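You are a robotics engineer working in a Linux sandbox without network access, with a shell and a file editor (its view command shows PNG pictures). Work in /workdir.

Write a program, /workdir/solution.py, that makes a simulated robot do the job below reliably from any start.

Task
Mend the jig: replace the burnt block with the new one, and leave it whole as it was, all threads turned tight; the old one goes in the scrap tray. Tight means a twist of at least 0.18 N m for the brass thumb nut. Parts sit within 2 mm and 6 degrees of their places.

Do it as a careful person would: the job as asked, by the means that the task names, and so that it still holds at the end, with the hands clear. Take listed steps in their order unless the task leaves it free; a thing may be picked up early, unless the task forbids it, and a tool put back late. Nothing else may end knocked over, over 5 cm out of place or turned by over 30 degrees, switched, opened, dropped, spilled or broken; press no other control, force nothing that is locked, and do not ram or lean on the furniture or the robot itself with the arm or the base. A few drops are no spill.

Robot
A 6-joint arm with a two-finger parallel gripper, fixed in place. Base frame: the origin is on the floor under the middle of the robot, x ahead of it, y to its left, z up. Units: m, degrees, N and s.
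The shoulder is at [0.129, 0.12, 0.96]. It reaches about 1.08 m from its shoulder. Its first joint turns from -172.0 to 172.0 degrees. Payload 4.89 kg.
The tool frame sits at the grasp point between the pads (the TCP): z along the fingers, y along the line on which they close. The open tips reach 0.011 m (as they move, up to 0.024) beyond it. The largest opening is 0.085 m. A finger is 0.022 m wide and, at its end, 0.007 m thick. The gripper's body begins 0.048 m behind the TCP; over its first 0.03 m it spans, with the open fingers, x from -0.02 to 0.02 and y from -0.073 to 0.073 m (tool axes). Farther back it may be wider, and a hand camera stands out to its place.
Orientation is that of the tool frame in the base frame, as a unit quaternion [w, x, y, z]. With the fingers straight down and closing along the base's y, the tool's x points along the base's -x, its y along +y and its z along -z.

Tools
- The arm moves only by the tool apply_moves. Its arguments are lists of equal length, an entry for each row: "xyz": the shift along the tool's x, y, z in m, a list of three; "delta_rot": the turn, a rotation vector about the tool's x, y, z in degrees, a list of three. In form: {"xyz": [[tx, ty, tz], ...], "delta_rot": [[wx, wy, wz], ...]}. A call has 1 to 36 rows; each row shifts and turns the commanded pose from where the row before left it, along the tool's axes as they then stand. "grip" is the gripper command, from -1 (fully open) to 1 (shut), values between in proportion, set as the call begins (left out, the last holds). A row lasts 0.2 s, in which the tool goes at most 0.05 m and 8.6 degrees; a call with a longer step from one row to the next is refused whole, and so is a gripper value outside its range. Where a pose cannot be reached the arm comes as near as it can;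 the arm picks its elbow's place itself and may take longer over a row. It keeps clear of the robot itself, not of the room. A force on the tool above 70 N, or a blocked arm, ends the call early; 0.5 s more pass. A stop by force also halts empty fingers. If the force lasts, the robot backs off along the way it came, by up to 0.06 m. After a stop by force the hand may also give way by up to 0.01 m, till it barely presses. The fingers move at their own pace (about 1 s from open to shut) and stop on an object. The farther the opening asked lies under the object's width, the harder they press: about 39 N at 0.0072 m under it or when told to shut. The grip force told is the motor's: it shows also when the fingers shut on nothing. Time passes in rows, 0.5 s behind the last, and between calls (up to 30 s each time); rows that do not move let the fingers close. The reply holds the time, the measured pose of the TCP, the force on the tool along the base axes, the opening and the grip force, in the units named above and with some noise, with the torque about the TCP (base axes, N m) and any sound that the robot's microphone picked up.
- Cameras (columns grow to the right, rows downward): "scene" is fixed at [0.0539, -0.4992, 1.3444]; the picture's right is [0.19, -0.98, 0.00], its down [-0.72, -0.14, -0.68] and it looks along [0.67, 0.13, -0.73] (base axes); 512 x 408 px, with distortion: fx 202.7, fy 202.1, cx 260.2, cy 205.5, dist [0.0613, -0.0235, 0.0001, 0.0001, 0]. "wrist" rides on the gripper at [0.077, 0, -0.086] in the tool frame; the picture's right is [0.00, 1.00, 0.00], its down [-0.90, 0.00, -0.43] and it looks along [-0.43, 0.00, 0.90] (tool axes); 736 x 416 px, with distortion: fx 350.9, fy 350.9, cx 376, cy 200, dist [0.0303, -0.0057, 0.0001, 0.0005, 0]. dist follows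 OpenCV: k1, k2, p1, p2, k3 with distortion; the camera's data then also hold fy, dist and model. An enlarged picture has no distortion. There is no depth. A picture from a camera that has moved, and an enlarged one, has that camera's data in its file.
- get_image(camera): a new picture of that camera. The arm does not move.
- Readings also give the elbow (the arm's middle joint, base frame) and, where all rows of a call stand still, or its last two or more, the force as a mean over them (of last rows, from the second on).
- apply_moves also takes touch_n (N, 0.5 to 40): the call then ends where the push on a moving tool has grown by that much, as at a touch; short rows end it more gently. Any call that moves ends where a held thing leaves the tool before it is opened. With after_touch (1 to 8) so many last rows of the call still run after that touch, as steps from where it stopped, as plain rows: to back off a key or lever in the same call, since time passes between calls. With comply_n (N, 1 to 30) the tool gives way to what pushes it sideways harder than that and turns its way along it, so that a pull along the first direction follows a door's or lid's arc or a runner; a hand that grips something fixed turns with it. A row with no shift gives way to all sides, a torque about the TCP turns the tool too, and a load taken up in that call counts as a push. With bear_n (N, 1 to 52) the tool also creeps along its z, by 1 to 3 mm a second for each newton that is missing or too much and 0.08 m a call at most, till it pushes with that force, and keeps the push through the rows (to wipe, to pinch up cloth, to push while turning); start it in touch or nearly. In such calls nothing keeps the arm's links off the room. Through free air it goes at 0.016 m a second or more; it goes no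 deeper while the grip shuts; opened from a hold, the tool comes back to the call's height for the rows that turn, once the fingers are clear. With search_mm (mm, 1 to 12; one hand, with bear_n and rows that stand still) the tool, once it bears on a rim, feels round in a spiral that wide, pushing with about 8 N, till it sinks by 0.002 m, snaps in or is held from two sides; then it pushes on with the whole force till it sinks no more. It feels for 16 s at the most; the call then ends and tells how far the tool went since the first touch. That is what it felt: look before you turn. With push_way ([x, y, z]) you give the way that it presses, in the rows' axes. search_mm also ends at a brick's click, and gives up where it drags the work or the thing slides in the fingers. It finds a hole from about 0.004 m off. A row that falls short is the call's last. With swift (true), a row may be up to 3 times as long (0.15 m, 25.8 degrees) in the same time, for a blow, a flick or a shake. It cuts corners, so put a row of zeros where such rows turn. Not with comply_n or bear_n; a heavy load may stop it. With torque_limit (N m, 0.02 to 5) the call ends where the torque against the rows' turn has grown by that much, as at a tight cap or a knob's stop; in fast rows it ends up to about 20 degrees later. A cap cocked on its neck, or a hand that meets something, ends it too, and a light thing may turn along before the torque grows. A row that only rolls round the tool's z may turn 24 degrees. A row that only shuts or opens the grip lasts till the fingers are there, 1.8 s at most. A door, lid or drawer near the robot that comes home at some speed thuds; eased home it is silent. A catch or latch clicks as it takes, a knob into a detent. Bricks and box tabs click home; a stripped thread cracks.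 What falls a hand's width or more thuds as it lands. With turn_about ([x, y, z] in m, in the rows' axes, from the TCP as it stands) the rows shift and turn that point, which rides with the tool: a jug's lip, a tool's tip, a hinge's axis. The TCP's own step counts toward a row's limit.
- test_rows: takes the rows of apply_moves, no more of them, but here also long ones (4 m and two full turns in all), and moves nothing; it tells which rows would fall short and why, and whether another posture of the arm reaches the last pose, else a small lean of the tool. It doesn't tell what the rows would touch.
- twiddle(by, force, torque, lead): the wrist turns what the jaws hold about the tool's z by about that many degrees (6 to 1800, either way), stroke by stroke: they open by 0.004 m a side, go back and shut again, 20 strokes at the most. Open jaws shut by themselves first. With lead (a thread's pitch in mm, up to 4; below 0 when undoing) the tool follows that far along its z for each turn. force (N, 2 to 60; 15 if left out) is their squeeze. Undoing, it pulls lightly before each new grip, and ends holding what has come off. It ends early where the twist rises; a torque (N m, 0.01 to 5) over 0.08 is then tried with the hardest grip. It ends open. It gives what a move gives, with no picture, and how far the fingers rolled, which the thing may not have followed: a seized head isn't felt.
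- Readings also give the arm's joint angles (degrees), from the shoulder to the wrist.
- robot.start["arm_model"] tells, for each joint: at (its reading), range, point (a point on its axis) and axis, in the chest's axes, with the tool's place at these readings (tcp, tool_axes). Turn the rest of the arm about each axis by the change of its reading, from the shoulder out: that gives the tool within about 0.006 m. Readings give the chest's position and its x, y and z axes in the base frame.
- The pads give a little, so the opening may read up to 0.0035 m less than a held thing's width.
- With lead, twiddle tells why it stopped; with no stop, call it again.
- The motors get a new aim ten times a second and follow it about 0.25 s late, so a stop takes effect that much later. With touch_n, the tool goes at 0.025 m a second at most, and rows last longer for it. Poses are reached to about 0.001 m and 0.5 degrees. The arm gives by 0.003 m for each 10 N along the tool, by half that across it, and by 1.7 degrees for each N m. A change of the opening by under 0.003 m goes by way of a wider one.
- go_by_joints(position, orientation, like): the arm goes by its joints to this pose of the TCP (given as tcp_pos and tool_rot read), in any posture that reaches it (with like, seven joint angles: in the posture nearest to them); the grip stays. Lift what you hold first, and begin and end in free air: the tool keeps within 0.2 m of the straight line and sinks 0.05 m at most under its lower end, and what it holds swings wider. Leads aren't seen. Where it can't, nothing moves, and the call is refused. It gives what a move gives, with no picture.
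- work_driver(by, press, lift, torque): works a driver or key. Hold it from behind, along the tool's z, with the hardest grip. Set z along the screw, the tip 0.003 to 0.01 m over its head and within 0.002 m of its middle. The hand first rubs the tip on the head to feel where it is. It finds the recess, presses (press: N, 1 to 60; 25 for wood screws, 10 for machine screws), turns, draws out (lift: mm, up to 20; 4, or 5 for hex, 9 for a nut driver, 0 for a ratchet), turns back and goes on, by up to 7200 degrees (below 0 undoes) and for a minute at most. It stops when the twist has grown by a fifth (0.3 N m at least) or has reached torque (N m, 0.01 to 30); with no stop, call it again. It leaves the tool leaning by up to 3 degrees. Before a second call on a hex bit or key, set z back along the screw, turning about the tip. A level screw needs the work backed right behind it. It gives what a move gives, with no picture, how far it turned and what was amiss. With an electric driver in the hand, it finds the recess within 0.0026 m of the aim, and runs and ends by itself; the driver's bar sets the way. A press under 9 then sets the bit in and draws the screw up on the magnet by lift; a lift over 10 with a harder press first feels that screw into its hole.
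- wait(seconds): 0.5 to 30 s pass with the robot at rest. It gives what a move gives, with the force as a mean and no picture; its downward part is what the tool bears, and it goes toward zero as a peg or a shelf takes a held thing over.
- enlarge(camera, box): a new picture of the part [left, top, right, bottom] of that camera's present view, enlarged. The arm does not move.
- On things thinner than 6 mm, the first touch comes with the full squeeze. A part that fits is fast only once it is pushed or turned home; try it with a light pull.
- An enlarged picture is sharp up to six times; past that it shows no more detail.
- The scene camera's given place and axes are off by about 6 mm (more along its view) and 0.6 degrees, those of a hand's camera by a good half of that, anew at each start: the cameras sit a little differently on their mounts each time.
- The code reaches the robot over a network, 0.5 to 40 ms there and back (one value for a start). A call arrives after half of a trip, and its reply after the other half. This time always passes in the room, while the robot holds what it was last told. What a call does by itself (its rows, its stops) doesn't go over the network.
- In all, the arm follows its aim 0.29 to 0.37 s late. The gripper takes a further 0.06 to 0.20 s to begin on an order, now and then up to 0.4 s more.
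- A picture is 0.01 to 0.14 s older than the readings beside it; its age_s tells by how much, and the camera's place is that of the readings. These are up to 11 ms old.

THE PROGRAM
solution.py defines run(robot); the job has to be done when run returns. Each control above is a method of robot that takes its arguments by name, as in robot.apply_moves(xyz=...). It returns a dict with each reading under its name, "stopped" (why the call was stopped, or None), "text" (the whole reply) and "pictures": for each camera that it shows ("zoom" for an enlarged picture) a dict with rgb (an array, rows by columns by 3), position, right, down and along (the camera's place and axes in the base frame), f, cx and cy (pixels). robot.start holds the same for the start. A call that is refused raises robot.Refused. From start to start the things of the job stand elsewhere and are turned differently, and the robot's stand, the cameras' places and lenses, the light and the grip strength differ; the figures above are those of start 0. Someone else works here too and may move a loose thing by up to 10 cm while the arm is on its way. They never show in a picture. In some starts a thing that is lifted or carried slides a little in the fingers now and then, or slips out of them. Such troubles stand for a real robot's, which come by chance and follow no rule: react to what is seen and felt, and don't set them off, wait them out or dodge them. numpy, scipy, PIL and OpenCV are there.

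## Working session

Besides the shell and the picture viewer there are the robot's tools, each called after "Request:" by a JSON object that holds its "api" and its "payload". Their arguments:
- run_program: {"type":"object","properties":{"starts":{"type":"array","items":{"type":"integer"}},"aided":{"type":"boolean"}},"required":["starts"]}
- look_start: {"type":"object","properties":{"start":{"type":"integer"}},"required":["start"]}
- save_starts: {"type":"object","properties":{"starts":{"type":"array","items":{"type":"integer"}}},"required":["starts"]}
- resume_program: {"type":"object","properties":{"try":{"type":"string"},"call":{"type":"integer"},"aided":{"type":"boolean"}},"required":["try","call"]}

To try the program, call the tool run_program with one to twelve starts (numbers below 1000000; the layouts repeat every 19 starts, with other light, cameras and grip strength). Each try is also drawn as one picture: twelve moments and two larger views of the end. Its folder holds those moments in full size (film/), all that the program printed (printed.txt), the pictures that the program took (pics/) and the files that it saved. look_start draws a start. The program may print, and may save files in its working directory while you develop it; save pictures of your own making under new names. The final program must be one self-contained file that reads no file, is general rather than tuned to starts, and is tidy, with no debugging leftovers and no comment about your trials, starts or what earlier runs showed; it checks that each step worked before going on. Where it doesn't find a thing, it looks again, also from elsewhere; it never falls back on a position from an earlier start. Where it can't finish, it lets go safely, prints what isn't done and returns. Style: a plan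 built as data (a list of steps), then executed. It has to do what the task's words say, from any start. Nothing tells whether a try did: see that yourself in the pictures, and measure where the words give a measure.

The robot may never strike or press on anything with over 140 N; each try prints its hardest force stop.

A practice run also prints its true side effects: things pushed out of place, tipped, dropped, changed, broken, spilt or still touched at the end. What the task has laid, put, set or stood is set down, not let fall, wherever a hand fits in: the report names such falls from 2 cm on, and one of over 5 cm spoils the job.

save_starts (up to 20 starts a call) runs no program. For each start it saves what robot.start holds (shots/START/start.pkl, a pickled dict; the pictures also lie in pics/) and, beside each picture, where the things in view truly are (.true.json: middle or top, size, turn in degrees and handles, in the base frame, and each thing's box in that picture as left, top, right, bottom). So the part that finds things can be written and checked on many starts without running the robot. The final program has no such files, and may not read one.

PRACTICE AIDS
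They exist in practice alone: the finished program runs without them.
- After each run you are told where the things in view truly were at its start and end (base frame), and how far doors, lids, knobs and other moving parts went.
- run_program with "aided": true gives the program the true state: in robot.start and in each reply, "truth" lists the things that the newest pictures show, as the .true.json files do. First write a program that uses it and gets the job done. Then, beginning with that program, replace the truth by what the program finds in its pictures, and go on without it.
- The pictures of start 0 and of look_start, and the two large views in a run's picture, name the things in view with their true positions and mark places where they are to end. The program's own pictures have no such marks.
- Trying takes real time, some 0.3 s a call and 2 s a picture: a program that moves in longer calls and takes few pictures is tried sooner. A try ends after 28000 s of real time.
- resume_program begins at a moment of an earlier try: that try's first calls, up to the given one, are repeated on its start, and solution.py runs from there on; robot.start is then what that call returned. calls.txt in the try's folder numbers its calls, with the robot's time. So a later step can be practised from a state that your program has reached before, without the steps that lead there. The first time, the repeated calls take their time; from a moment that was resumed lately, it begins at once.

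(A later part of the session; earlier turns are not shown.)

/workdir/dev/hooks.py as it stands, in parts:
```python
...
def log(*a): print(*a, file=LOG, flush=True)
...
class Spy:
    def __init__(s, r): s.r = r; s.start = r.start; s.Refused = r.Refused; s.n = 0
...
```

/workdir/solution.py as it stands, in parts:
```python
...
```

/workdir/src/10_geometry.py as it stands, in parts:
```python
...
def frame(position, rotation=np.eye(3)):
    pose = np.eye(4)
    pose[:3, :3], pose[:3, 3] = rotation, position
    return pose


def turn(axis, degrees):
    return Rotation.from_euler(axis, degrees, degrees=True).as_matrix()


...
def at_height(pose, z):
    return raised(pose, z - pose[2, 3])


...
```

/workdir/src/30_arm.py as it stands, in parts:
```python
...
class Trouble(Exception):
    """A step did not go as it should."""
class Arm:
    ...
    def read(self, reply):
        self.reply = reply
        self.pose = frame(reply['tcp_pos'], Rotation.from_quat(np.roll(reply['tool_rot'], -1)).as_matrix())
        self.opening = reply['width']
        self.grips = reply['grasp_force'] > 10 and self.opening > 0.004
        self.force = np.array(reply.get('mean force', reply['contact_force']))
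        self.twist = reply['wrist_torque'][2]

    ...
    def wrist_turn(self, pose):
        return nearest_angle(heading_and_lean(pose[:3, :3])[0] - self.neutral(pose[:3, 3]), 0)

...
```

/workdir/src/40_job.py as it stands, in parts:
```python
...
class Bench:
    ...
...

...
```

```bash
        yield View(self.robot.start['pictures']['scene'])
        for bearing in (0, -30, -60, -90, 30, 60, 90):
            position = self.arm.foot * (1, 1, 0) + 0.55 * way(bearing) + UP * (self.height + 0.35)
            yield self.look_from(frame(position, fingers_down(bearing + 180)))
            yield View(self.robot.get_image(camera='scene')['pictures']['scene'])

    def adopt(self, pose):
        self.jig = level(pose[:3, 3], self.arm.easiest(yaw_of(pose), pose[:3, 3]))
        self.height = pose[2, 3] - PLATE_LEVEL

    def find_jig(self):
        for view in self.wide_views():
            found = rough_jig(view, self.height)
            if found:
                self.adopt(found[0])
                view = self.look_from(self.stand(*OVERVIEWS[0]))
                found = rough_jig(view, self.height)
            if found:
                pose, _ = fit_outline(ClampedPlate, found[0], [(view, found[1])], (30, 30, 30, 0.1, 0.1, 10))
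                pose, share, _ = fit_edges(ClampedPlate, pose, [view], (20, 20, 20, 0.1, 0.1, 10), reaches=(6, 4, 2, 2))
                if share > 0.6:
                    self.adopt(pose)
                    return
        raise Trouble('the jig is not to be seen')

    def measure_jig(self):
        """Fit the plate and the camera's mount together in views from several sides, first from afar."""
        views = []
        for stands, reaches in zip(MEASURING, ((14, 10, 7, 4, 2, 1.2), (10, 7, 7, 4, 4, 2, 1.2, 0.8, 0.8))):
            for stand in stands:
                self.arm.move(self.stand(*stand), FULL_OPENING)
                views.append(self.arm.look())
            pose, share, self.arm.mount = fit_edges(ClampedPlate, self.jig, views, (20, 20, 20, 0.05, 0.05, 10),
                                                    (8, 8, 8, 0.6, 0.6, 0.6), reaches)
            self.adopt(pose)
            if share < 0.75:
                raise Trouble('the plate is not seen clearly enough')
        pocket = raised(self.jig, -(PLATE_SIZE[2] + BLOCK_SIZE[2]) / 2)
        near, far = (self.jig @ frame((side * STUD_OFFSET, 0, (PLATE_SIZE[2] + NUT_HEIGHT) / 2)) for side in (1, -1))
        self.parts = {part.name: part for part in (
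            Part('near nut', Nut, near, True), Part('far nut', Nut, far, True), Part('plate', Plate, self.jig, True),
            Part('burnt block', BurntBlock, pocket, True), Part('new block', Block, pocket, False),
            Part('tray', Tray, self.jig, False))}

    # ---- the loose things

    def survey(self, *names):
        """Take overviews of the bench, and find the named things."""
        missing, self.overviews = [self.parts[name] for name in names], []
        for stand in OVERVIEWS:
            self.overviews.append(self.look_from(self.stand(*stand)))
            missing = [part for part in missing if not self.recognise(part, self.overviews[-1])]
        for part in missing:
            self.search(part)

    def free_spot(self, part):
        """A level pose on the bare bench, handy to the jig, with room for the part and the fingers."""
        cell = 0.004
        grid = np.stack(np.meshgrid(np.arange(-0.15, 0.5, cell), np.arange(-0.35, 0.35, cell), [-PLATE_LEVEL]), -1)[:, :, 0]
        points = carry_points(self.jig, grid)
        bare = np.zeros(grid.shape[:2], bool)
        for view in self.overviews:
            bare |= view.sample(view.bare_bench(self.jig), view.project(points)) > 0.9
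        bare = cv2.morphologyEx(bare.astype(np.uint8), cv2.MORPH_CLOSE, np.ones((3, 3), np.uint8))
        for other in self.parts.values():
            if other is not part:
                local = carry_points(np.linalg.inv(level(other.pose[:3, 3], yaw_of(other.pose))), points)
                bare[np.all(np.abs(local[..., :2]) < np.array(other.shape.size[:2]) / 2 + 0.015, -1)] = 0
        room = cv2.distanceTransform(np.pad(bare, 1), cv2.DIST_L2, 5)[1:-1, 1:-1] * cell
        run = 1 + 2 * round((part.shape.size[0] - part.shape.size[1]) / 2 / cell)
        room = cv2.erode(room, np.ones((1, run), np.uint8)) - part.shape.size[1] / 2
        reach = np.linalg.norm(points[..., :2] - self.arm.foot[:2], axis=-1) - apart(self.jig, frame(self.arm.foot))
        cost = np.linalg.norm(grid[..., :2], axis=-1) - 3 * np.minimum(room, 0.05)
        cost[(room < 0.025) | (grid[..., 0] < 0) | (reach > 0)] = np.inf
        if not np.isfinite(cost.min()):
            raise Trouble('there is no free place on the bench')
        return level(points.reshape(-1, 3)[cost.argmin()], yaw_of(self.jig))

    def candidates(self, part, view, z):
        """Patches that may be the part, each with a level pose at the height z; the likeliest first."""
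        others = [other for other in self.parts.values() if other is not part and other.shape is not Tray]
        found = []
        for guess, pixels in patches_like(part.shape, view, z, part.shape.colours):
            taken = [other for other in others if apart(guess, other.pose) < 0.018 and not other.lost]
            if (apart(guess, self.jig) < WORK_RADIUS and all(other.shape is not part.shape for other in taken) and
                    carry_points(np.linalg.inv(self.jig), guess[:3, 3])[0] > -FAR_LIMIT - 0.05):
                found.append((round(apart(guess, part.pose) / 0.03) + 10 * bool(taken), guess, pixels))
        return [entry[1:] for entry in sorted(found, key=lambda entry: entry[0])]

    def confirm(self, part, view, guess, leeway=(3, 3, 0.3, 0.1, 0.1, 5)):
        """Whether the present view shows the part close to the guess. If so, its exact pose is noted."""
        close = self.arm.look_closer(view, carry_points(guess, part.shape.corners))
        pose, share, _ = fit_edges(part.shape, guess, [close], leeway)
        if share > part.shape.match:
            self.note(part, pose)
        return share > part.shape.match

    @staticmethod
    def note(part, pose):
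        """Of the poses that look alike, keep the one nearest to the part's last."""
        turns = [np.eye(3), turn('z', 180)] + [turn('x', 180), turn('y', 180)] * (part.shape is Plate)
        alike = [pose @ frame((0, 0, 0), rotation) for rotation in turns]
        part.pose = min(alike, key=lambda other: (round(tilt_of(other)), turned_apart(other, part.pose)))
        part.lost = False

    def recognise(self, part, view):
        """Seek the part standing upright on the bench in the present view."""
        for guess, pixels in self.candidates(part, view, self.height + part.shape.size[2] / 2):
            pose, misfit = upright_fit(part.shape, guess, view, pixels)
            if misfit < 3 and part.shape is Tray:
                self.note(part, pose)
                return True
            if misfit < 3 and self.confirm(part, view, pose):
                return True
        return False

    def study(self, part, guess):
        """Look at a place from three sides to see whether the part lies there, and how."""
        surroundings = carry_points(guess, box_corners(np.full(3, 0.6 * max(part.shape.size) + 0.03)))
        views = []
        for heading in (-60, 0, 60):
            view = self.look_from(self.over(guess, 0.02, self.arm.neutral(guess[:3, 3]) + heading))
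            views.append(self.arm.look_closer(view, surroundings))
        pose, share = tumbled_fit(part.shape, guess, views)
        if share > part.shape.match:
            self.note(part, at_height(pose, pose[2, 3]))
            if tilt_of(part.pose) < 4 and abs(pose[2, 3] - self.height - part.shape.size[2] / 2) < 0.002:
                part.pose = at_height(level(pose[:3, 3], yaw_of(part.pose)), self.height + part.shape.size[2] / 2)
        return share > part.shape.match

    def search(self, part):
        """Look where the part was last known to be, then all over the bench."""
        stands = [self.over(part.pose, 0.08, self.arm.neutral(part.pose[:3, 3]))]
        studied = []
        for stand in stands + [self.stand(*stand) for stand in OVERVIEWS + FURTHER_VIEWS]:
            view = self.look_from(stand)
            if not part.lost and self.recognise(part, view):
                return
            for guess, _ in [] if part.shape is Tray else self.candidates(part, view, self.height + 0.02)[:3]:
                if all(apart(guess, place) > 0.02 for place in studied) and apart(guess, part.pose) < 0.2 + 0.05 * len(studied):
                    studied.append(guess)
                    if self.study(part, guess):
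                        return
        raise Trouble(f'the {part.name} is not to be seen')

    def find(self, part):
        heading = self.arm.easiest(yaw_of(part.pose), part.pose[:3, 3], 1.0 if part.shape is Nut else 180.0)
        height = 0.05 * (part.shape is Tray)
        if part.lost or not self.recognise(part, self.look_from(self.over(part.pose, height, heading))):
            self.search(part)


E
cat > src/45_hand.py <<'E'
# ---------------------------------------------------------------- handling the parts

class Handler(Bench):
    """Picks parts up however they lie, sets them down and fits them."""

    def __init__(self, robot):
        super().__init__(robot)
        self.failed_grasps = []

    def grasps(self, part):
        """Ways to take the part as (cost, tool pose, the part's width between the fingers, their opening)."""
        shape, pose = part.shape, part.pose
        for (line, width), side in itertools.product(shape.closings, (1, -1)):
            across = side * pose[:3, :3] @ line
            slope = math.degrees(math.asin(min(1.0, abs(across[2]))))
            if slope > 40:
                continue
            ahead = np.cross(UP, across) / math.cos(math.radians(slope))
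            plumb = np.c_[ahead, across, np.cross(ahead, across)]
            up = plumb.T @ pose[:3, 2]
            tumble = math.degrees(math.atan2(up[0], -up[2])) if abs(up[1]) < 0.7 else 0.0
            for lean in {float(np.clip(tumble, LEANS[0], 45)), LEANS[0], -12, 0, 15, 30, 45}:
                rotation = plumb @ turn('y', lean)
                grip = rotation.T @ pose[:3, :3]
                left = tilt_of(fingers_down(0, righting_lean(grip)) @ grip)
                play = 0.3 * max(0.0, np.ptp(shape.corners @ grip[0]) - 0.022)
                usual = width == shape.size[1] and abs(tumble - lean) < 1
                for shift, shallow, slack in itertools.product((0, -play, play), (0, 0.003, 0.006), (0.016, 0.008)):
                    tool = frame(pose[:3, 3], rotation) @ frame((shift, 0, -shape.grip_height - shallow))
                    cost = (30 * (not usual or shift != 0) + left + 0.3 * abs(lean) + slope + 3000 * shallow +
                            10 * (slack < 0.01) + 0.03 * abs(self.arm.wrist_turn(tool)))
                    yield cost, tool, width, width + slack

    def best_grasp(self, part):
        """The cheapest grasp that keeps clear of everything and has not failed before; else the one with most room."""
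        boxes, tried = self.obstacles(part), []
        for _, tool, width, opening in sorted(self.grasps(part), key=lambda grasp: grasp[0]):
            fresh = all(apart(tool, old) > 0.004 or turned_apart(tool, old) > 10 for old in self.failed_grasps)
            if fresh and self.arm.can_take(tool):
                room = clearance(carry_points(tool, np.vstack([hand_points(width), hand_points(opening)])), boxes)
                tried.append((room, tool, width, opening))
                if room > 0.0005:
                    break
        if not tried:
            raise Trouble(f'the {part.name} is out of reach')
        return max(tried, key=lambda grasp: grasp[0])[1:]

    def grasp(self, part):
        """Take the part as it lies and lift it, looking on the way in case it has been moved."""
        if not part.seated:
            self.find(part)
        tool, width, opening = self.best_grasp(part)
        self.go(tool @ frame((0, 0, -0.035)), min(FULL_OPENING, width + 0.028))
        expected = part.pose
        if not part.seated and not self.confirm(part, self.arm.look(), expected):
            raise Trouble(f'the {part.name} has been moved')
        tool = frame(part.pose[:3, 3] - expected[:3, 3]) @ tool
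        self.arm.move(tool @ frame((0, 0, -0.028)), opening)
        part.seated = False
        if self.arm.feel(tool, 6, 0.004):
            self.failed_grasps.append(tool)
            part.lost = True
            raise Trouble(f'the fingers met something on their way to the {part.name}')
        self.arm.set_opening(0)
        if not -0.004 < self.arm.opening - width < 0.003:
            raise Trouble(f'the fingers have missed the {part.name}')
        self.take(part)
        if self.arm.feel(raised(self.arm.aim, 0.028), 30, 0.004):
            self.held, part.seated = None, True
            raise Trouble(f'the {part.name} is stuck')
        self.check_hold(part)

    def take(self, part):
        self.held, part.seated = part, False
        part.grip = np.linalg.inv(self.arm.aim) @ part.pose

    def check_hold(self, part):
        if not self.arm.grips:
            raise Trouble(f'the {part.name} is not in the fingers')
        part.pose = self.arm.pose @ part.grip

    def pick_up(self, part):
        """Get the part square into the fingers, if need be by standing it upright on the bench first."""
        for _ in range(5):
            if self.held is not part:
                self.grasp(part)
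            if part.sits_square() and self.examine(part):
                return
            self.put(part, self.free_spot(part))
        raise Trouble(f'the {part.name} cannot be stood upright')

    def examine(self, part):
        """Measure how a part that was taken square sits in the fingers. Returns whether it still is square."""
        view = self.arm.look()
        self.check_hold(part)
        if part.shape is not Plate:
            view = self.arm.look_closer(view, part.corners)
        reverse = part.shape is Plate and part.grip[0, 0] < 0
        guess = self.arm.pose @ frame(part.grip[:3, 3] * (1, 0, 1), turn('x', 180) @ turn('z', 180 * reverse))
        pose, share, _ = fit_edges(part.shape, guess, [view], (1, 0.4, 3, 0.3, 2, 0.3), reaches=(5, 3, 2, 1, 0.6))
        if share > 0.45:
            part.pose, part.grip = pose, np.linalg.inv(self.arm.pose) @ pose
        return share > 0.45 and part.sits_square()

    def let_go(self):
        self.arm.set_opening(min(FULL_OPENING, self.arm.opening + 0.014))
        self.held = None
        self.rise()

    def put(self, part, place):
        """Set the held part down on the level place, as nearly upright as the hand can turn it."""
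        lean, hand, boxes = righting_lean(part.grip), hand_points(self.arm.opening), self.obstacles(part)
        points = np.vstack([hand, carry_points(part.grip, part.shape.corners)])
        choices = []
        for turned in sorted(range(-150, 181, 30), key=abs):
            rotation = fingers_down(self.arm.easiest(yaw_of(place), place[:3, 3]) + turned, lean)
            middle = rotation @ part.grip[:3, 3]
            tool = frame(place[:3, 3] - (middle[0], middle[1], (points @ rotation[2]).min()), rotation)
            room = clearance(carry_points(raised(tool, 0.01), hand), boxes)
            choices.append((min(room, 0.005) - (not self.arm.can_take(tool)), tool))
        tool = max(choices, key=lambda choice: choice[0])[1]
        self.go(raised(tool, 0.02))
        touched = self.arm.feel(raised(tool, -0.01), 3)
        self.check_hold(part)
        if not touched or self.arm.pose[2, 3] - tool[2, 3] > 0.012:
            raise Trouble(f'the place for the {part.name} is not level and clear')
        self.let_go()
        upright = at_height(level(part.pose[:3, 3], yaw_of(part.pose)), place[2, 3] + part.shape.size[2] / 2)
        if tilt_of(part.pose) > 10 or not self.confirm(part, self.arm.look(), upright):
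            part.lost = True

    def insert(self, part, place):
        """Lower the part into its place; wherever it catches, look and set it right sideways."""
        lead, force, slack = part.shape.fitting
        self.go(raised(place @ np.linalg.inv(part.grip), lead + 0.006))
        for attempt in range(12):
            if not self.examine(part):
                raise Trouble(f'the {part.name} has turned in the fingers')
            if part.pose[2, 3] - place[2, 3] < slack:
                return
            dither = 0.0003 * (attempt // 3) * way(137 * attempt)
            correction = frame(dither) @ place @ np.linalg.inv(part.pose)
            above = at_height(correction @ self.arm.aim, self.arm.aim[2, 3] + 0.0005)
            self.arm.move(above)
            self.arm.feel(raised(above, place[2, 3] - part.pose[2, 3] - 0.006), force * (1 + attempt / 12))
        raise Trouble(f'the {part.name} does not go into its place')

    def regroup(self):
        """After trouble: see whether a part is still held, free the fingers if not, and rise."""
        self.arm.rest()
        part = self.held
        if part and not self.arm.grips:
            part.pose, part.lost, self.held = self.arm.pose @ part.grip, True, None
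        if not self.held:
            self.arm.set_opening(min(FULL_OPENING, self.arm.opening + 0.01))
        self.rise()


E
cat > src/50_plan.py <<'E'
# ---------------------------------------------------------------- the steps

STROKE = 240.0  # of the wrist in one go at a nut
STROKE_RISE = THREAD_PITCH * STROKE / 360
NUT_GRIP, NUT_FREE = 0.018, 0.036  # openings that squeeze a nut and that leave it free
SNUG_TWIST = 0.15
TIGHT_TWIST = 0.25  # N m: the 0.18 that are asked for, and a margin for noise and the finger tips' rubbing


class Job(Handler):
    def straddle(self, nut, wrist_turn, height):
        """Bring the open fingers down round a nut on its stud."""
        position = nut.home[:3, 3] + UP * (Nut.grip_height + height)
        tool = frame(position, fingers_down(self.arm.neutral(position) + wrist_turn))
        self.go(raised(tool, 0.03), NUT_FREE + 0.004)
        if self.arm.feel(tool, 12, 0.004):
            raise Trouble(f'the fingers met something on their way to the {nut.name}')

    def stroke(self, nut, degrees, **options):
        """Grip the nut and turn it, following its thread. Returns whether a twist that was asked for ended the turn."""
        stopped = self.arm.roll(degrees, THREAD_PITCH * degrees / 360, NUT_GRIP, **options)
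        if not self.arm.grips or self.arm.opening < 2 * NUT_RADIUS - 0.005:
            nut.seated, nut.lost = False, True
            raise Trouble(f'the {nut.name} is not on its stud')
        return stopped

    def swing_back(self, nut, wrist_turn, height):
        rise = nut.home[2, 3] + Nut.grip_height + height - self.arm.aim[2, 3]
        self.arm.roll(wrist_turn - self.arm.wrist_turn(self.arm.aim), rise, NUT_FREE)

    def comes_away(self, nut):
        """Pull lightly at the gripped nut; if it is off its thread, it is now held."""
        if self.arm.feel(raised(self.arm.aim, 0.006), 4):
            return False
        nut.pose = level(nut.home[:3, 3] + UP * (THREAD_LENGTH + 0.006), heading_and_lean(self.arm.aim[:3, :3])[0])
        self.take(nut)
        return True

    def unscrew(self, nut):
        self.straddle(nut, -STROKE / 2, 0)
        for count in range(1, 16):
            self.stroke(nut, STROKE)
            if self.comes_away(nut):
                return
            self.swing_back(nut, -STROKE / 2, min(count * STROKE_RISE, THREAD_LENGTH))
        raise Trouble(f'the {nut.name} does not come off')

    def lay_aside(self, name):
        part = self.parts[name]
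        if part.shape is Nut and part.seated:
            self.unscrew(part)
        if self.held is not part:
            self.grasp(part)
        self.put(part, self.free_spot(part))
        if part.lost:
            self.find(part)
        if apart(part.pose, self.jig) < 0.08:
            raise Trouble(f'the {name} is still on the jig')

    def is_scrapped(self, part):
        tray = self.parts['tray']
        self.find(tray)
        if not self.confirm(part, self.arm.look(), part.pose):
            self.search(part)
        inside = np.abs(carry_points(np.linalg.inv(tray.pose), part.pose[:3, 3]))
        return bool(np.all(inside < np.array(TRAY_SIZE) / 2 - (0.01, 0.01, 0)))

    def scrap(self, name):
        part, tray = self.parts[name], self.parts['tray']
        if self.held is not part:
            self.grasp(part)
        self.find(tray)
        self.put(part, raised(tray.pose, TRAY_FLOOR - TRAY_SIZE[2] / 2))
        if not self.is_scrapped(part):
            raise Trouble(f'the {name} is not in the tray')

    def fit(self, name):
        part = self.parts[name]
        self.pick_up(part)
        self.insert(part, part.home)
        self.let_go()
        if not self.confirm(part, self.arm.look(), part.pose, (1, 1, 1, 0.3, 0.3, 2)) or not part.is_home():
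            part.lost = True
            raise Trouble(f'the {name} does not sit in its place')
        part.seated = True

    def start_thread(self, nut):
        self.pick_up(nut)
        place = nut.home[:3, 3] + UP * THREAD_LENGTH
        self.insert(nut, level(place, self.arm.neutral(place) + STROKE / 2))
        self.arm.move(raised(self.arm.aim, -0.001))
        self.stroke(nut, -STROKE, rate=15)
        self.held, nut.seated = None, True
        self.swing_back(nut, STROKE / 2, THREAD_LENGTH - 2 * STROKE_RISE)
        self.stroke(nut, -STROKE, rate=15)
        if self.comes_away(nut):
            raise Trouble(f'the {nut.name} has not caught its thread')
        self.let_go()

    def is_down(self, nut):
        view = self.look_from(self.over(nut.home, 0, self.arm.neutral(nut.home[:3, 3])))
        return self.confirm(nut, view, nut.home, (0.3, 0.3, 3, 0.1, 0.1, 1)) and nut.is_home()

    def screw_on(self, name):
        nut = self.parts[name]
        if not nut.seated:
            self.start_thread(nut)
        self.straddle(nut, STROKE / 2, STROKE_RISE)
        for _ in range(14):
            snug = self.stroke(nut, -STROKE, rate=15, torque_limit=SNUG_TWIST)
            at_once = self.arm.wrist_turn(self.arm.aim) > STROKE / 2 - 60
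            if snug and at_once:
                break
            self.swing_back(nut, STROKE / 2, STROKE_RISE)
        self.let_go()
        if not self.is_down(nut):
            raise Trouble(f'the {name} is not down on the plate')

    def tighten(self, name):
        """With the finger tips on the plate for the best grip, turn till the nut bears more than the twist asked for."""
        nut = self.parts[name]
        self.straddle(nut, 75, -0.0028)
        for count in range(6):
            self.arm.set_opening(0)
            self.arm.roll(-100, rate=20)
            twists = []
            for _ in range(8):
                self.arm.roll(-5)
                twists.append(self.arm.twist)
            if count >= 1 and sorted(twists)[-2] > TIGHT_TWIST:
                self.let_go()
                return
            self.swing_back(nut, 75, -0.0028)
        raise Trouble(f'the {name} does not get tight')

    def inspect(self):
        plate, burnt = self.parts['plate'], self.parts['burnt block']
        for name in ('near nut', 'far nut'):
            if not self.is_down(self.parts[name]):
                raise Trouble(f'the {name} is not down on the plate')
        plate.pose, share, _ = fit_edges(ClampedPlate, self.jig, [self.look_from(self.stand(*MEASURING[1][1]))],
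                                         (2, 2, 1, 0.1, 0.1, 3))
        if share < Plate.match or not plate.is_home():
            raise Trouble('the plate is not in its place')
        if self.held is burnt or not self.is_scrapped(burnt):
            self.scrap(burnt.name)

    def stand_clear(self):
        """Set down whatever is still held, and take the open hand up and away from the jig."""
        if self.held:
            self.put(self.held, self.free_spot(self.held))
        self.rise()
        if self.parts:
            self.go(self.stand(*OVERVIEWS[1]), FULL_OPENING)


# ---------------------------------------------------------------- the plan

PLAN = [
    ('find the jig', Job.find_jig),
    ('measure the jig', Job.measure_jig),
    ('find the new block and the scrap tray', Job.survey, 'new block', 'tray'),
    ('take off the near nut', Job.lay_aside, 'near nut'),
    ('take off the far nut', Job.lay_aside, 'far nut'),
    ('take off the plate', Job.lay_aside, 'plate'),
    ('put the burnt block in the scrap tray', Job.scrap, 'burnt block'),
    ('fit the new block', Job.fit, 'new block'),
    ('put the plate back', Job.fit, 'plate'),
    ('screw on the near nut', Job.screw_on, 'near nut'),
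    ('screw on the far nut', Job.screw_on, 'far nut'),
    ('tighten the near nut', Job.tighten, 'near nut'),
    ('tighten the far nut', Job.tighten, 'far nut'),
    ('check the mended jig and the tray', Job.inspect),
]
ATTEMPTS = 8


def carry_out(job, action, *arguments):
    """Do a step, beginning it again after trouble. Returns whether it was done."""
    for attempt in range(ATTEMPTS):
        try:
            if attempt:
                job.regroup()
            action(job, *arguments)
            return True
        except (Trouble, job.robot.Refused) as trouble:
            print(f'Trouble: {trouble}.')
    return False


def run(robot):
    job, steps = Job(robot), list(PLAN)
    while steps and carry_out(job, *steps[0][1:]):
        steps.pop(0)
    if steps:
        carry_out(job, Job.regroup)
    carry_out(job, Job.stand_clear)
    print('Not done: ' + '; '.join(step[0] for step in steps) + '.' if steps else 'The jig is mended.')
E
sed -i 's/^JOB = \[\]$/JOB = []/' dev/hooks.py; cat > dev/full.py <<'E'
_run = run
def _carry_out(job, action, *args, old=carry_out):
    log('STEP', action.__name__, args); return old(job, action, *args)
carry_out = _carry_out
_print = print
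def print(*a):
    log('PRINT', *a); _print(*a)
def run(robot):
    _run(Spy(robot))
E
cat > dev/build.sh <<'E'
#!/bin/bash
cd /workdir; cat src/* "$@" > solution.py; python3 -m pyflakes solution.py 2>/dev/null | head; python3 -c "import ast;ast.parse(open('solution.py').read())"
E
chmod +x dev/build.sh; dev/build.sh dev/hooks.py dev/full.py; sed -i "s#src/\[0-4\]\*#src/*#; s#j.adopt(jig); return j#j.failed_grasps=[]; j.adopt(jig); return j#" dev/tv.py
python3 - <<'E'
exec(open('/workdir/dev/tv.py').read())
j=fakejob(level((0.65,-0.61,0.797),180))
import time
pocket = raised(j.jig, -0.014)
near=j.jig@frame((0.048,0,0.0125))
for name,shape,pose in (('plate',Plate,j.jig),('burnt',BurntBlock,pocket),('nut',Nut,level((0.5,-0.45,0.7575),10)),('blk',Block,frame((0.5,-0.45,0.762),turn('z',30)@turn('x',90))),('nut',Nut,frame((0.5,-0.45,0.7575),turn('x',180))),('nut',Nut,level((0.65,-0.545,0.7575),10)),('plate',Plate,frame((0.45,-0.5,0.767),turn('y',15)))):
    p=Part(name,shape,pose,False); j.parts={name:p}
    if name=='plate': j.parts['b']=Part('b',BurntBlock,pocket,True)
    t=time.time(); tool,w,o=j.best_grasp(p); p.grip=np.linalg.inv(tool)@pose
    print(name,tool[:3,3]*1e3,heading_and_lean(tool[:3,:3]),w,o,p.sits_square(),righting_lean(p.grip),round(time.time()-t,2))
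E
```

```text
plate [ 650. -610.  814.] (-180.00000000000003, array([ 0., -0.])) 0.052 0.068 True (np.float64(-0.0), np.float64(0.0)) 0.15
burnt [ 650. -610.  807.] (-180.00000000000003, array([ 0., -0.])) 0.024 0.04 True (np.float64(-0.0), np.float64(0.0)) 0.28
nut [ 500.  -450.   775.5] (-230.00000000000006, array([0., 0.])) 0.028 0.044 True (np.float64(-0.0), np.float64(0.0)) 1.43
blk [ 509.38 -466.24  777.19] (-240.00000000000003, array([ 0., 45.])) 0.04 0.056 False (np.float64(6.361109362927035e-15), np.float64(-25.0)) 0.14
nut [ 495.21 -445.21  777.51] (-225.0, array([  0., -25.])) 0.028 0.044 False (np.float64(-1.1532735716712153e-15), np.float64(55.0)) 2.06
nut [ 650.  -545.   778.5] (84.99999999999999, array([ 0., -0.])) 0.028 0.036000000000000004 True (np.float64(-0.0), np.float64(0.0)) 2.23
plate [ 445.6  -500.    783.42] (-1.0931453240150806e-14, array([ 0., 15.])) 0.052 0.068 False (np.float64(-1.4342892106251986e-31), np.float64(30.000000000000004)) 0.17
```

```bash
cd /workdir; python3 - <<'E'
def sub(p, old, new):
    s=open(p).read(); assert old in s, (p, old); open(p,'w').write(s.replace(old,new))
h='src/45_hand.py'
sub(h,"math.atan2(up[0], -up[2])) if abs(up[1])","math.atan2(-up[0], -up[2])) if abs(up[1])")
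sub(h,'''                rotation = plumb @ turn('y', lean)
                grip = rotation.T @ pose[:3, :3]
''','''                centred = frame(pose[:3, 3], plumb @ turn('y', lean))
                grip = centred[:3, :3].T @ pose[:3, :3]
''')
sub(h,'''                usual = width == shape.size[1] and abs(tumble - lean) < 1
                for shift, shallow, slack in itertools.product((0, -play, play), (0, 0.003, 0.006), (0.016, 0.008)):
                    tool = frame(pose[:3, 3], rotation) @ frame((shift, 0, -shape.grip_height - shallow))
                    cost = (30 * (not usual or shift != 0) + left + 0.3 * abs(lean) + slope + 3000 * shallow +
                            10 * (slack < 0.01) + 0.03 * abs(self.arm.wrist_turn(tool)))
                    yield cost, tool, width, width + slack
''','''                usual = width == shape.size[1] and abs(tumble - lean) < 1
                effort = left + 0.3 * abs(lean) + slope + 0.03 * abs(self.arm.wrist_turn(centred))
                for shift, shallow, slack in itertools.product({0, -play, play}, (0, 0.003, 0.006), (0.016, 0.008)):
                    cost = effort + 30 * (not usual or shift != 0) + 3000 * shallow + 10 * (slack < 0.01)
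                    yield cost, centred @ frame((shift, 0, -shape.grip_height - shallow)), width, width + slack
''')
sub('src/40_job.py',"self.note(part, at_height(pose, pose[2, 3]))","self.note(part, pose)")
E
mv src/40_job.py src/40_bench.py; dev/build.sh dev/hooks.py dev/full.py
```

```text
(no output)
```

Request:
{"api": "run_program", "payload": {"starts": [0,4,6,11,13,17], "aided": true}}

```text
start 0: the program crashed; ended at 0 s after 0 calls; force stops 0; side effects: none; picture: runs/022_start0/film.png
truly, at the start (base frame, m): orange clamp plate middle [0.65, -0.61, 0.797], turned 180.0 degrees; new block middle [0.507, -0.483, 0.765], turned -163.0 degrees; brass thumb nut middle [0.698, -0.61, 0.81], turned -180.0 degrees; brass thumb nut middle [0.602, -0.61, 0.81], turned -180.0 degrees; scrap tray top [0.463, -0.743, 0.754], turned -177.0 degrees
truly, at the end (base frame, m): orange clamp plate middle [0.65, -0.61, 0.797], turned 180.0 degrees; new block middle [0.507, -0.483, 0.765], turned -163.0 degrees; brass thumb nut middle [0.698, -0.61, 0.81], turned -180.0 degrees; brass thumb nut middle [0.602, -0.61, 0.81], turned -180.0 degrees; scrap tray top [0.463, -0.743, 0.754], turned -177.0 degrees
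Traceback (most recent call last):
  File "solution.py", line 1278, in run
    _run(Spy(robot))
    ~~~~^^^^^^^^^^^^
  File "solution.py", line 1223, in run
    while steps and carry_out(job, *steps[0][1:]):
                    ~~~~~~~~~^^^^^^^^^^^^^^^^^^^^
  File "solution.py", line 1272, in _carry_out
    log('STEP', action.__name__, args); return old(job, action, *args)
    ~~~^^^^^^^^^^^^^^^^^^^^^^^^^^^^^^^
  File "solution.py", line 1233, in log
    def log(*a): print(*a, file=LOG, flush=True)
                 ~~~~~^^^^^^^^^^^^^^^^^^^^^^^^^^
TypeError: print() got an unexpected keyword argument 'file'

start 4: the program crashed; ended at 0 s after 0 calls; force stops 0; side effects: none; picture: runs/022_start4/film.png
truly, at the start (base frame, m): orange clamp plate middle [0.65, -0.56, 0.797], turned 180.0 degrees; new block middle [0.454, -0.553, 0.765], turned -138.0 degrees; brass thumb nut middle [0.698, -0.56, 0.81], turned -180.0 degrees; brass thumb nut middle [0.602, -0.56, 0.81], turned -180.0 degrees; burnt block middle [0.65, -0.56, 0.789], turned 180.0 degrees; scrap tray top [0.388, -0.656, 0.754], turned 175.0 degrees
truly, at the end (base frame, m): orange clamp plate middle [0.65, -0.56, 0.797], turned 180.0 degrees; new block middle [0.454, -0.553, 0.765], turned -138.0 degrees; brass thumb nut middle [0.698, -0.56, 0.81], turned -180.0 degrees; brass thumb nut middle [0.602, -0.56, 0.81], turned -180.0 degrees; burnt block middle [0.65, -0.56, 0.789], turned 180.0 degrees; scrap tray top [0.388, -0.656, 0.754], turned 175.0 degrees
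Traceback (most recent call last):
  File "solution.py", line 1278, in run
    _run(Spy(robot))
    ~~~~^^^^^^^^^^^^
  File "solution.py", line 1223, in run
    while steps and carry_out(job, *steps[0][1:]):
                    ~~~~~~~~~^^^^^^^^^^^^^^^^^^^^
  File "solution.py", line 1272, in _carry_out
    log('STEP', action.__name__, args); return old(job, action, *args)
    ~~~^^^^^^^^^^^^^^^^^^^^^^^^^^^^^^^
  File "solution.py", line 1233, in log
    def log(*a): print(*a, file=LOG, flush=True)
                 ~~~~~^^^^^^^^^^^^^^^^^^^^^^^^^^
TypeError: print() got an unexpected keyword argument 'file'

start 6: the program crashed; ended at 0 s after 0 calls; force stops 0; side effects: none; picture: runs/022_start6/film.png
truly, at the start (base frame, m): orange clamp plate middle [0.82, 0.24, 0.797], turned -135.0 degrees; new block middle [0.74, 0.107, 0.765], turned 51.0 degrees; brass thumb nut middle [0.854, 0.274, 0.81], turned -135.0 degrees; brass thumb nut middle [0.786, 0.206, 0.81], turned -135.0 degrees; scrap tray top [0.66, -0.016, 0.754], turned -99.0 degrees
truly, at the end (base frame, m): orange clamp plate middle [0.82, 0.24, 0.797], turned -135.0 degrees; new block middle [0.74, 0.107, 0.765], turned 51.0 degrees; brass thumb nut middle [0.854, 0.274, 0.81], turned -135.0 degrees; brass thumb nut middle [0.786, 0.206, 0.81], turned -135.0 degrees; scrap tray top [0.66, -0.016, 0.754], turned -99.0 degrees
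Traceback (most recent call last):
  File "solution.py", line 1278, in run
    _run(Spy(robot))
    ~~~~^^^^^^^^^^^^
  File "solution.py", line 1223, in run
    while steps and carry_out(job, *steps[0][1:]):
                    ~~~~~~~~~^^^^^^^^^^^^^^^^^^^^
  File "solution.py", line 1272, in _carry_out
    log('STEP', action.__name__, args); return old(job, action, *args)
    ~~~^^^^^^^^^^^^^^^^^^^^^^^^^^^^^^^
  File "solution.py", line 1233, in log
    def log(*a): print(*a, file=LOG, flush=True)
                 ~~~~~^^^^^^^^^^^^^^^^^^^^^^^^^^
TypeError: print() got an unexpected keyword argument 'file'

start 11: the program crashed; ended at 0 s after 0 calls; force stops 0; side effects: none; picture: runs/022_start11/film.png
truly, at the start (base frame, m): orange clamp plate middle [0.75, -0.51, 0.797], turned 180.0 degrees; new block middle [0.614, -0.46, 0.765], turned -81.0 degrees; brass thumb nut middle [0.798, -0.51, 0.81], turned -180.0 degrees; brass thumb nut middle [0.702, -0.51, 0.81], turned -180.0 degrees; burnt block middle [0.75, -0.51, 0.789], turned 180.0 degrees; scrap tray top [0.481, -0.563, 0.754], turned -159.0 degrees; scrap tray middle [0.481, -0.563, 0.765], turned -159.0 degrees
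truly, at the end (base frame, m): orange clamp plate middle [0.75, -0.51, 0.797], turned 180.0 degrees; new block middle [0.614, -0.46, 0.765], turned -81.0 degrees; brass thumb nut middle [0.798, -0.51, 0.81], turned -180.0 degrees; brass thumb nut middle [0.702, -0.51, 0.81], turned -180.0 degrees; burnt block middle [0.75, -0.51, 0.789], turned 180.0 degrees; scrap tray top [0.481, -0.563, 0.754], turned -159.0 degrees; scrap tray middle [0.481, -0.563, 0.765], turned -159.0 degrees
Traceback (most recent call last):
  File "solution.py", line 1278, in run
    _run(Spy(robot))
    ~~~~^^^^^^^^^^^^
  File "solution.py", line 1223, in run
    while steps and carry_out(job, *steps[0][1:]):
                    ~~~~~~~~~^^^^^^^^^^^^^^^^^^^^
  File "solution.py", line 1272, in _carry_out
    log('STEP', action.__name__, args); return old(job, action, *args)
    ~~~^^^^^^^^^^^^^^^^^^^^^^^^^^^^^^^
  File "solution.py", line 1233, in log
    def log(*a): print(*a, file=LOG, flush=True)
                 ~~~~~^^^^^^^^^^^^^^^^^^^^^^^^^^
TypeError: print() got an unexpected keyword argument 'file'

start 13: the program crashed; ended at 0 s after 0 calls; force stops 0; side effects: none; picture: runs/022_start13/film.png
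truly, at the start (base frame, m): orange clamp plate middle [0.785, 0.134, 0.797], turned -135.0 degrees; new block middle [0.723, 0.224, 0.765], turned -50.0 degrees; brass thumb nut middle [0.819, 0.168, 0.81], turned -135.0 degrees; brass thumb nut middle [0.751, 0.1, 0.81], turned -135.0 degrees; burnt block middle [0.785, 0.134, 0.789], turned -135.0 degrees; scrap tray top [0.687, -0.118, 0.754], turned -142.0 degrees
truly, at the end (base frame, m): orange clamp plate middle [0.785, 0.134, 0.797], turned -135.0 degrees; new block middle [0.723, 0.224, 0.765], turned -50.0 degrees; brass thumb nut middle [0.819, 0.168, 0.81], turned -135.0 degrees; brass thumb nut middle [0.751, 0.1, 0.81], turned -135.0 degrees; burnt block middle [0.785, 0.134, 0.789], turned -135.0 degrees; scrap tray top [0.687, -0.118, 0.754], turned -142.0 degrees
Traceback (most recent call last):
  File "solution.py", line 1278, in run
    _run(Spy(robot))
    ~~~~^^^^^^^^^^^^
  File "solution.py", line 1223, in run
    while steps and carry_out(job, *steps[0][1:]):
                    ~~~~~~~~~^^^^^^^^^^^^^^^^^^^^
  File "solution.py", line 1272, in _carry_out
    log('STEP', action.__name__, args); return old(job, action, *args)
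    ~~~^^^^^^^^^^^^^^^^^^^^^^^^^^^^^^^
  File "solution.py", line 1233, in log
    def log(*a): print(*a, file=LOG, flush=True)
                 ~~~~~^^^^^^^^^^^^^^^^^^^^^^^^^^
TypeError: print() got an unexpected keyword argument 'file'

start 17: the program crashed; ended at 0 s after 0 calls; force stops 0; side effects: none; picture: runs/022_start17/film.png
truly, at the start (base frame, m): orange clamp plate middle [0.6, -0.51, 0.797], turned 180.0 degrees; new block middle [0.545, -0.417, 0.765], turned 64.0 degrees; brass thumb nut middle [0.648, -0.51, 0.81], turned -180.0 degrees; brass thumb nut middle [0.552, -0.51, 0.81], turned -180.0 degrees; burnt block middle [0.6, -0.51, 0.789], turned 180.0 degrees; scrap tray top [0.26, -0.587, 0.754], turned -167.0 degrees; scrap tray middle [0.26, -0.587, 0.765], turned -167.0 degrees
truly, at the end (base frame, m): orange clamp plate middle [0.6, -0.51, 0.797], turned 180.0 degrees; new block middle [0.545, -0.417, 0.765], turned 64.0 degrees; brass thumb nut middle [0.648, -0.51, 0.81], turned -180.0 degrees; brass thumb nut middle [0.552, -0.51, 0.81], turned -180.0 degrees; burnt block middle [0.6, -0.51, 0.789], turned 180.0 degrees; scrap tray top [0.26, -0.587, 0.754], turned -167.0 degrees; scrap tray middle [0.26, -0.587, 0.765], turned -167.0 degrees
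Traceback (most recent call last):
  File "solution.py", line 1278, in run
    _run(Spy(robot))
    ~~~~^^^^^^^^^^^^
  File "solution.py", line 1223, in run
    while steps and carry_out(job, *steps[0][1:]):
                    ~~~~~~~~~^^^^^^^^^^^^^^^^^^^^
  File "solution.py", line 1272, in _carry_out
    log('STEP', action.__name__, args); return old(job, action, *args)
    ~~~^^^^^^^^^^^^^^^^^^^^^^^^^^^^^^^
  File "solution.py", line 1233, in log
    def log(*a): print(*a, file=LOG, flush=True)
                 ~~~~~^^^^^^^^^^^^^^^^^^^^^^^^^^
TypeError: print() got an unexpected keyword argument 'file'
```

```bash
cd /workdir; cat > dev/full.py <<'E'
_run = run
def _carry_out(job, action, *args, old=carry_out):
    log('STEP', action.__name__, args); return old(job, action, *args)
carry_out = _carry_out
def _trouble(self, text):
    Exception.__init__(self, text); log('TROUBLE', text)
Trouble.__init__ = _trouble
def run(robot):
    try: _run(Spy(robot))
    except Exception:
        import traceback; t = traceback.format_exc(); log(t); print('CRASH', t[-300:])
E
dev/build.sh dev/hooks.py dev/full.py; python3 -m pyflakes --version; python3 -m pylint --version; python3 -m flake8 --version
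```

```text
python3.13: No module named pyflakes
python3.13: No module named pylint
python3.13: No module named flake8
```

Request:
{"api": "run_program", "payload": {"starts": [17,13], "aided": true}}

```text
start 17: the program ran to its end; ended at 687 s after 403 calls; force stops 0; side effects: none; picture: runs/023_start17/film.png
truly, at the start (base frame, m): orange clamp plate middle [0.6, -0.51, 0.797], turned 180.0 degrees; new block middle [0.545, -0.417, 0.765], turned 64.0 degrees; brass thumb nut middle [0.648, -0.51, 0.81], turned -180.0 degrees; brass thumb nut middle [0.552, -0.51, 0.81], turned -180.0 degrees; burnt block middle [0.6, -0.51, 0.789], turned 180.0 degrees; scrap tray top [0.26, -0.587, 0.754], turned -167.0 degrees; scrap tray middle [0.26, -0.587, 0.765], turned -167.0 degrees
truly, at the end (base frame, m): orange clamp plate middle [0.6, -0.51, 0.797], turned 180.0 degrees; new block middle [0.6, -0.51, 0.789], turned 180.0 degrees; brass thumb nut middle [0.648, -0.51, 0.81], turned -160.0 degrees; brass thumb nut middle [0.552, -0.51, 0.81], turned -158.0 degrees; burnt block middle [0.261, -0.586, 0.769], turned -167.0 degrees; scrap tray top [0.26, -0.587, 0.754], turned -167.0 degrees; scrap tray middle [0.26, -0.587, 0.765], turned -167.0 degrees
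The jig is mended.

start 13: the program ran to its end; ended at 716 s after 425 calls; force stops 0; side effects: none; picture: runs/023_start13/film.png
truly, at the start (base frame, m): orange clamp plate middle [0.785, 0.134, 0.797], turned -135.0 degrees; new block middle [0.723, 0.224, 0.765], turned -50.0 degrees; brass thumb nut middle [0.819, 0.168, 0.81], turned -135.0 degrees; brass thumb nut middle [0.751, 0.1, 0.81], turned -135.0 degrees; burnt block middle [0.785, 0.134, 0.789], turned -135.0 degrees; scrap tray top [0.687, -0.118, 0.754], turned -142.0 degrees
truly, at the end (base frame, m): orange clamp plate middle [0.785, 0.135, 0.797], turned -135.0 degrees; new block middle [0.785, 0.134, 0.789], turned 45.0 degrees; brass thumb nut middle [0.819, 0.168, 0.81], turned -125.0 degrees; brass thumb nut middle [0.751, 0.1, 0.81], turned -98.0 degrees; burnt block middle [0.688, -0.118, 0.769], turned -143.0 degrees; scrap tray top [0.687, -0.118, 0.754], turned -142.0 degrees; scrap tray middle [0.687, -0.118, 0.765], turned -142.0 degrees
Trouble: the near nut is not in the fingers.
The jig is mended.
```

```bash
cd /workdir; for d in runs/023_start17 runs/023_start13; do echo $d; grep -E "STEP|TROUBLE|edges" $d/log.txt | sed -E 's/ moved \[[^]]*\]//' | awk '/STEP/{printf "\n%s %s %s: ",$2,$3,$4;next} /TROUBLE/{printf "<%s> ",$0;next} {printf "%s:%s ",substr($2,1,2),$NF}'; echo; grep "tighten" $d/log.txt | grep -v STEP | sed -E 's/.* r([0-9]+) .*F\[[ ]*[-0-9.]+ +[-0-9.]+ +([-0-9.]+) *\] T\[[ ]*[-0-9.]+ +[-0-9.]+ +([-0-9.]+) *\].*/\1:\3(\2)/' | tr '\n' ' '; echo; done
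```

```text
runs/023_start17

find_jig () : Cl:1.00 
measure_jig () : Cl:0.96 Cl:0.97 
survey ('new block',: Bl:0.97 
lay_aside ('near nut',): Nu:0.73 
lay_aside ('far nut',): Nu:0.72 
lay_aside ('plate',) : Pl:1.00 
scrap ('burnt block',): Bu:1.00 Bu:1.00 
fit ('new block',): Bl:1.00 Bl:1.00 Bl:1.00 Bl:1.00 Bl:1.00 Bl:1.00 
fit ('plate',) : Pl:1.00 Pl:1.00 Pl:1.00 Pl:0.96 Pl:0.98 Pl:1.00 Pl:1.00 
screw_on ('near nut',): Nu:0.69 Nu:0.72 Nu:0.76 Nu:0.69 Nu:0.62 Nu:0.64 Nu:0.58 
screw_on ('far nut',): Nu:0.68 Nu:0.72 Nu:0.75 Nu:0.64 Nu:0.63 Nu:0.56 
tighten ('near nut',): 
tighten ('far nut',): 
inspect () : Nu:0.60 Nu:0.58 Cl:1.00 Bu:1.00 
stand_clear () : 
1:0.04(0.3) 5:0.24(2.6) 1:0.07(2.8) 1:0.26(2.9) 1:0.45(-0.1) 1:0.37(-0.2) 1:0.31(2.4) 1:0.17(2.2) 1:0.09(4.) 1:0.2(2.4) 1:0.03(2.4) 5:0.11(3.6) 1:0.08(3.1) 1:0.19(2.9) 1:0.32(1.2) 1:0.4(3.3) 1:0.35(2.1) 1:0.16(1.9) 1:-0.04(2.6) 1:0.17(3.4) 1:0.05(2.5) 5:0.32(3.) 1:0.21(2.2) 1:0.12(3.3) 1:0.22(2.6) 1:0.48(2.2) 1:0.4(1.8) 1:0.35(2.) 1:0.24(3.9) 1:0.17(4.1) 1:0.03(2.3) 5:0.35(2.2) 1:0.23(0.) 1:0.14(2.9) 1:0.09(0.4) 1:0.27(0.5) 1:0.43(3.1) 1:0.38(3.5) 1:0.26(0.6) 1:0.19(2.2) 
runs/023_start13

find_jig () : Cl:0.98 
measure_jig () : Cl:0.90 Cl:0.94 
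survey ('new block',: Bl:1.00 
lay_aside ('near nut',): <TROUBLE the near nut is not in the fingers> Nu:0.45 Nu:0.67 Nu:0.66 Nu:0.27 Nu:0.69 Nu:0.66 Nu:0.76 Nu:0.72 
lay_aside ('far nut',): Nu:0.71 
lay_aside ('plate',) : Pl:0.99 
scrap ('burnt block',): Bu:1.00 Bu:1.00 
fit ('new block',): Bl:1.00 Bl:1.00 Bl:1.00 Bl:0.97 Bl:1.00 Bl:1.00 
fit ('plate',) : Pl:1.00 Pl:0.99 Pl:0.96 Pl:0.89 Pl:0.99 Pl:0.95 
screw_on ('near nut',): Nu:0.67 Nu:0.76 Nu:0.76 Nu:0.75 Nu:0.61 Nu:0.61 
screw_on ('far nut',): Nu:0.72 Nu:0.74 Nu:0.74 Nu:0.72 Nu:0.50 Nu:0.56 
tighten ('near nut',): 
tighten ('far nut',): 
inspect () : Nu:0.63 Nu:0.56 Cl:1.00 Bu:1.00 
stand_clear () : 
1:0.02(4.1) 5:0.06(2.7) 1:0.42(2.5) 1:0.57(5.5) 1:0.46(2.4) 1:0.34(2.3) 1:0.28(3.) 1:0.14(2.7) 1:0.28(3.1) 1:0.55(5.8) 1:-0.11(4.4) 5:0.2(4.2) 1:0.27(5.4) 1:0.49(5.1) 1:0.48(3.9) 1:0.3(4.8) 1:0.39(5.2) 1:0.18(7.) 1:0.23(6.6) 1:0.45(5.) 1:0.05(3.) 5:0.15(4.1) 1:0.33(5.1) 1:0.6(5.3) 1:0.49(5.3) 1:0.42(5.3) 1:0.31(5.3) 1:0.2(3.1) 1:0.25(3.3) 1:0.44(2.9) 1:0.14(3.4) 5:0.24(5.) 1:0.23(2.6) 1:0.46(2.5) 1:0.56(5.3) 1:0.46(4.2) 1:0.34(4.5) 1:0.25(5.4) 1:0.2(6.) 1:0.42(5.8) 
```

View /workdir/runs/023_start13/film.png

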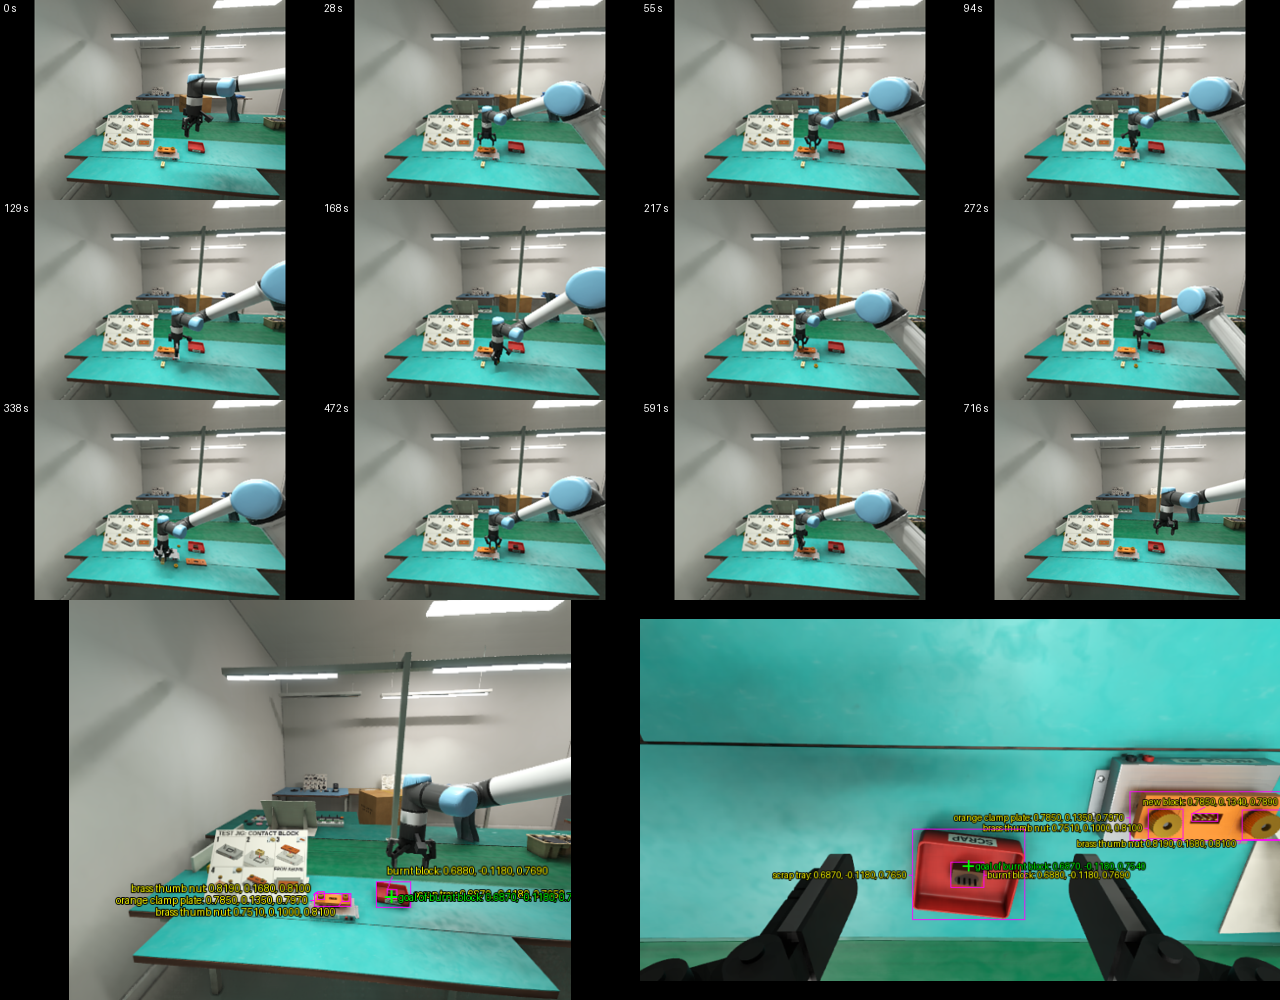

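```bash
cd /workdir; nproc; grep -h "heard" runs/023_start1[37]/log.txt | sed -E 's/p\[.*g[0-9]+ //' | cut -c1-120; grep -n "view" runs/023_start13/log.txt | grep -E "closer" | awk '{printf "%s:%s ",$3,$4}' | cut -c1-1500
```

```text
2
163 t307 grasp.feel.follow r8 heard: pop
203 t348 insert.feel.follow r10 heard: snap
132 t268 grasp.feel.follow r8 heard: pop
172 t313 insert.feel.follow r11 heard: snap | stopped in row 11: TOUCH
10:recognise.confirm.look_closer 15:search.study.look_closer 17:search.study.look_closer 19:search.study.look_closer 21:grasp.confirm.look_closer 23:put.confirm.look_closer 25:put.confirm.look_closer 27:put.confirm.look_closer 30:put.confirm.look_closer 33:is_scrapped.confirm.look_closer 35:recognise.confirm.look_closer 37:grasp.confirm.look_closer 39:pick_up.examine.look_closer 41:insert.examine.look_closer 43:insert.examine.look_closer 45:fit.confirm.look_closer 47:recognise.confirm.look_closer 49:grasp.confirm.look_closer 54:fit.confirm.look_closer 56:recognise.confirm.look_closer 58:grasp.confirm.look_closer 60:pick_up.examine.look_closer 62:insert.examine.look_closer 64:insert.examine.look_closer 66:is_down.confirm.look_closer 68:recognise.confirm.look_closer 70:grasp.confirm.look_closer 72:pick_up.examine.look_closer 74:insert.examine.look_closer 76:insert.examine.look_closer 78:is_down.confirm.look_closer 80:is_down.confirm.look_closer 82:is_down.confirm.look_closer 86:is_scrapped.confirm.look_closer 
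```

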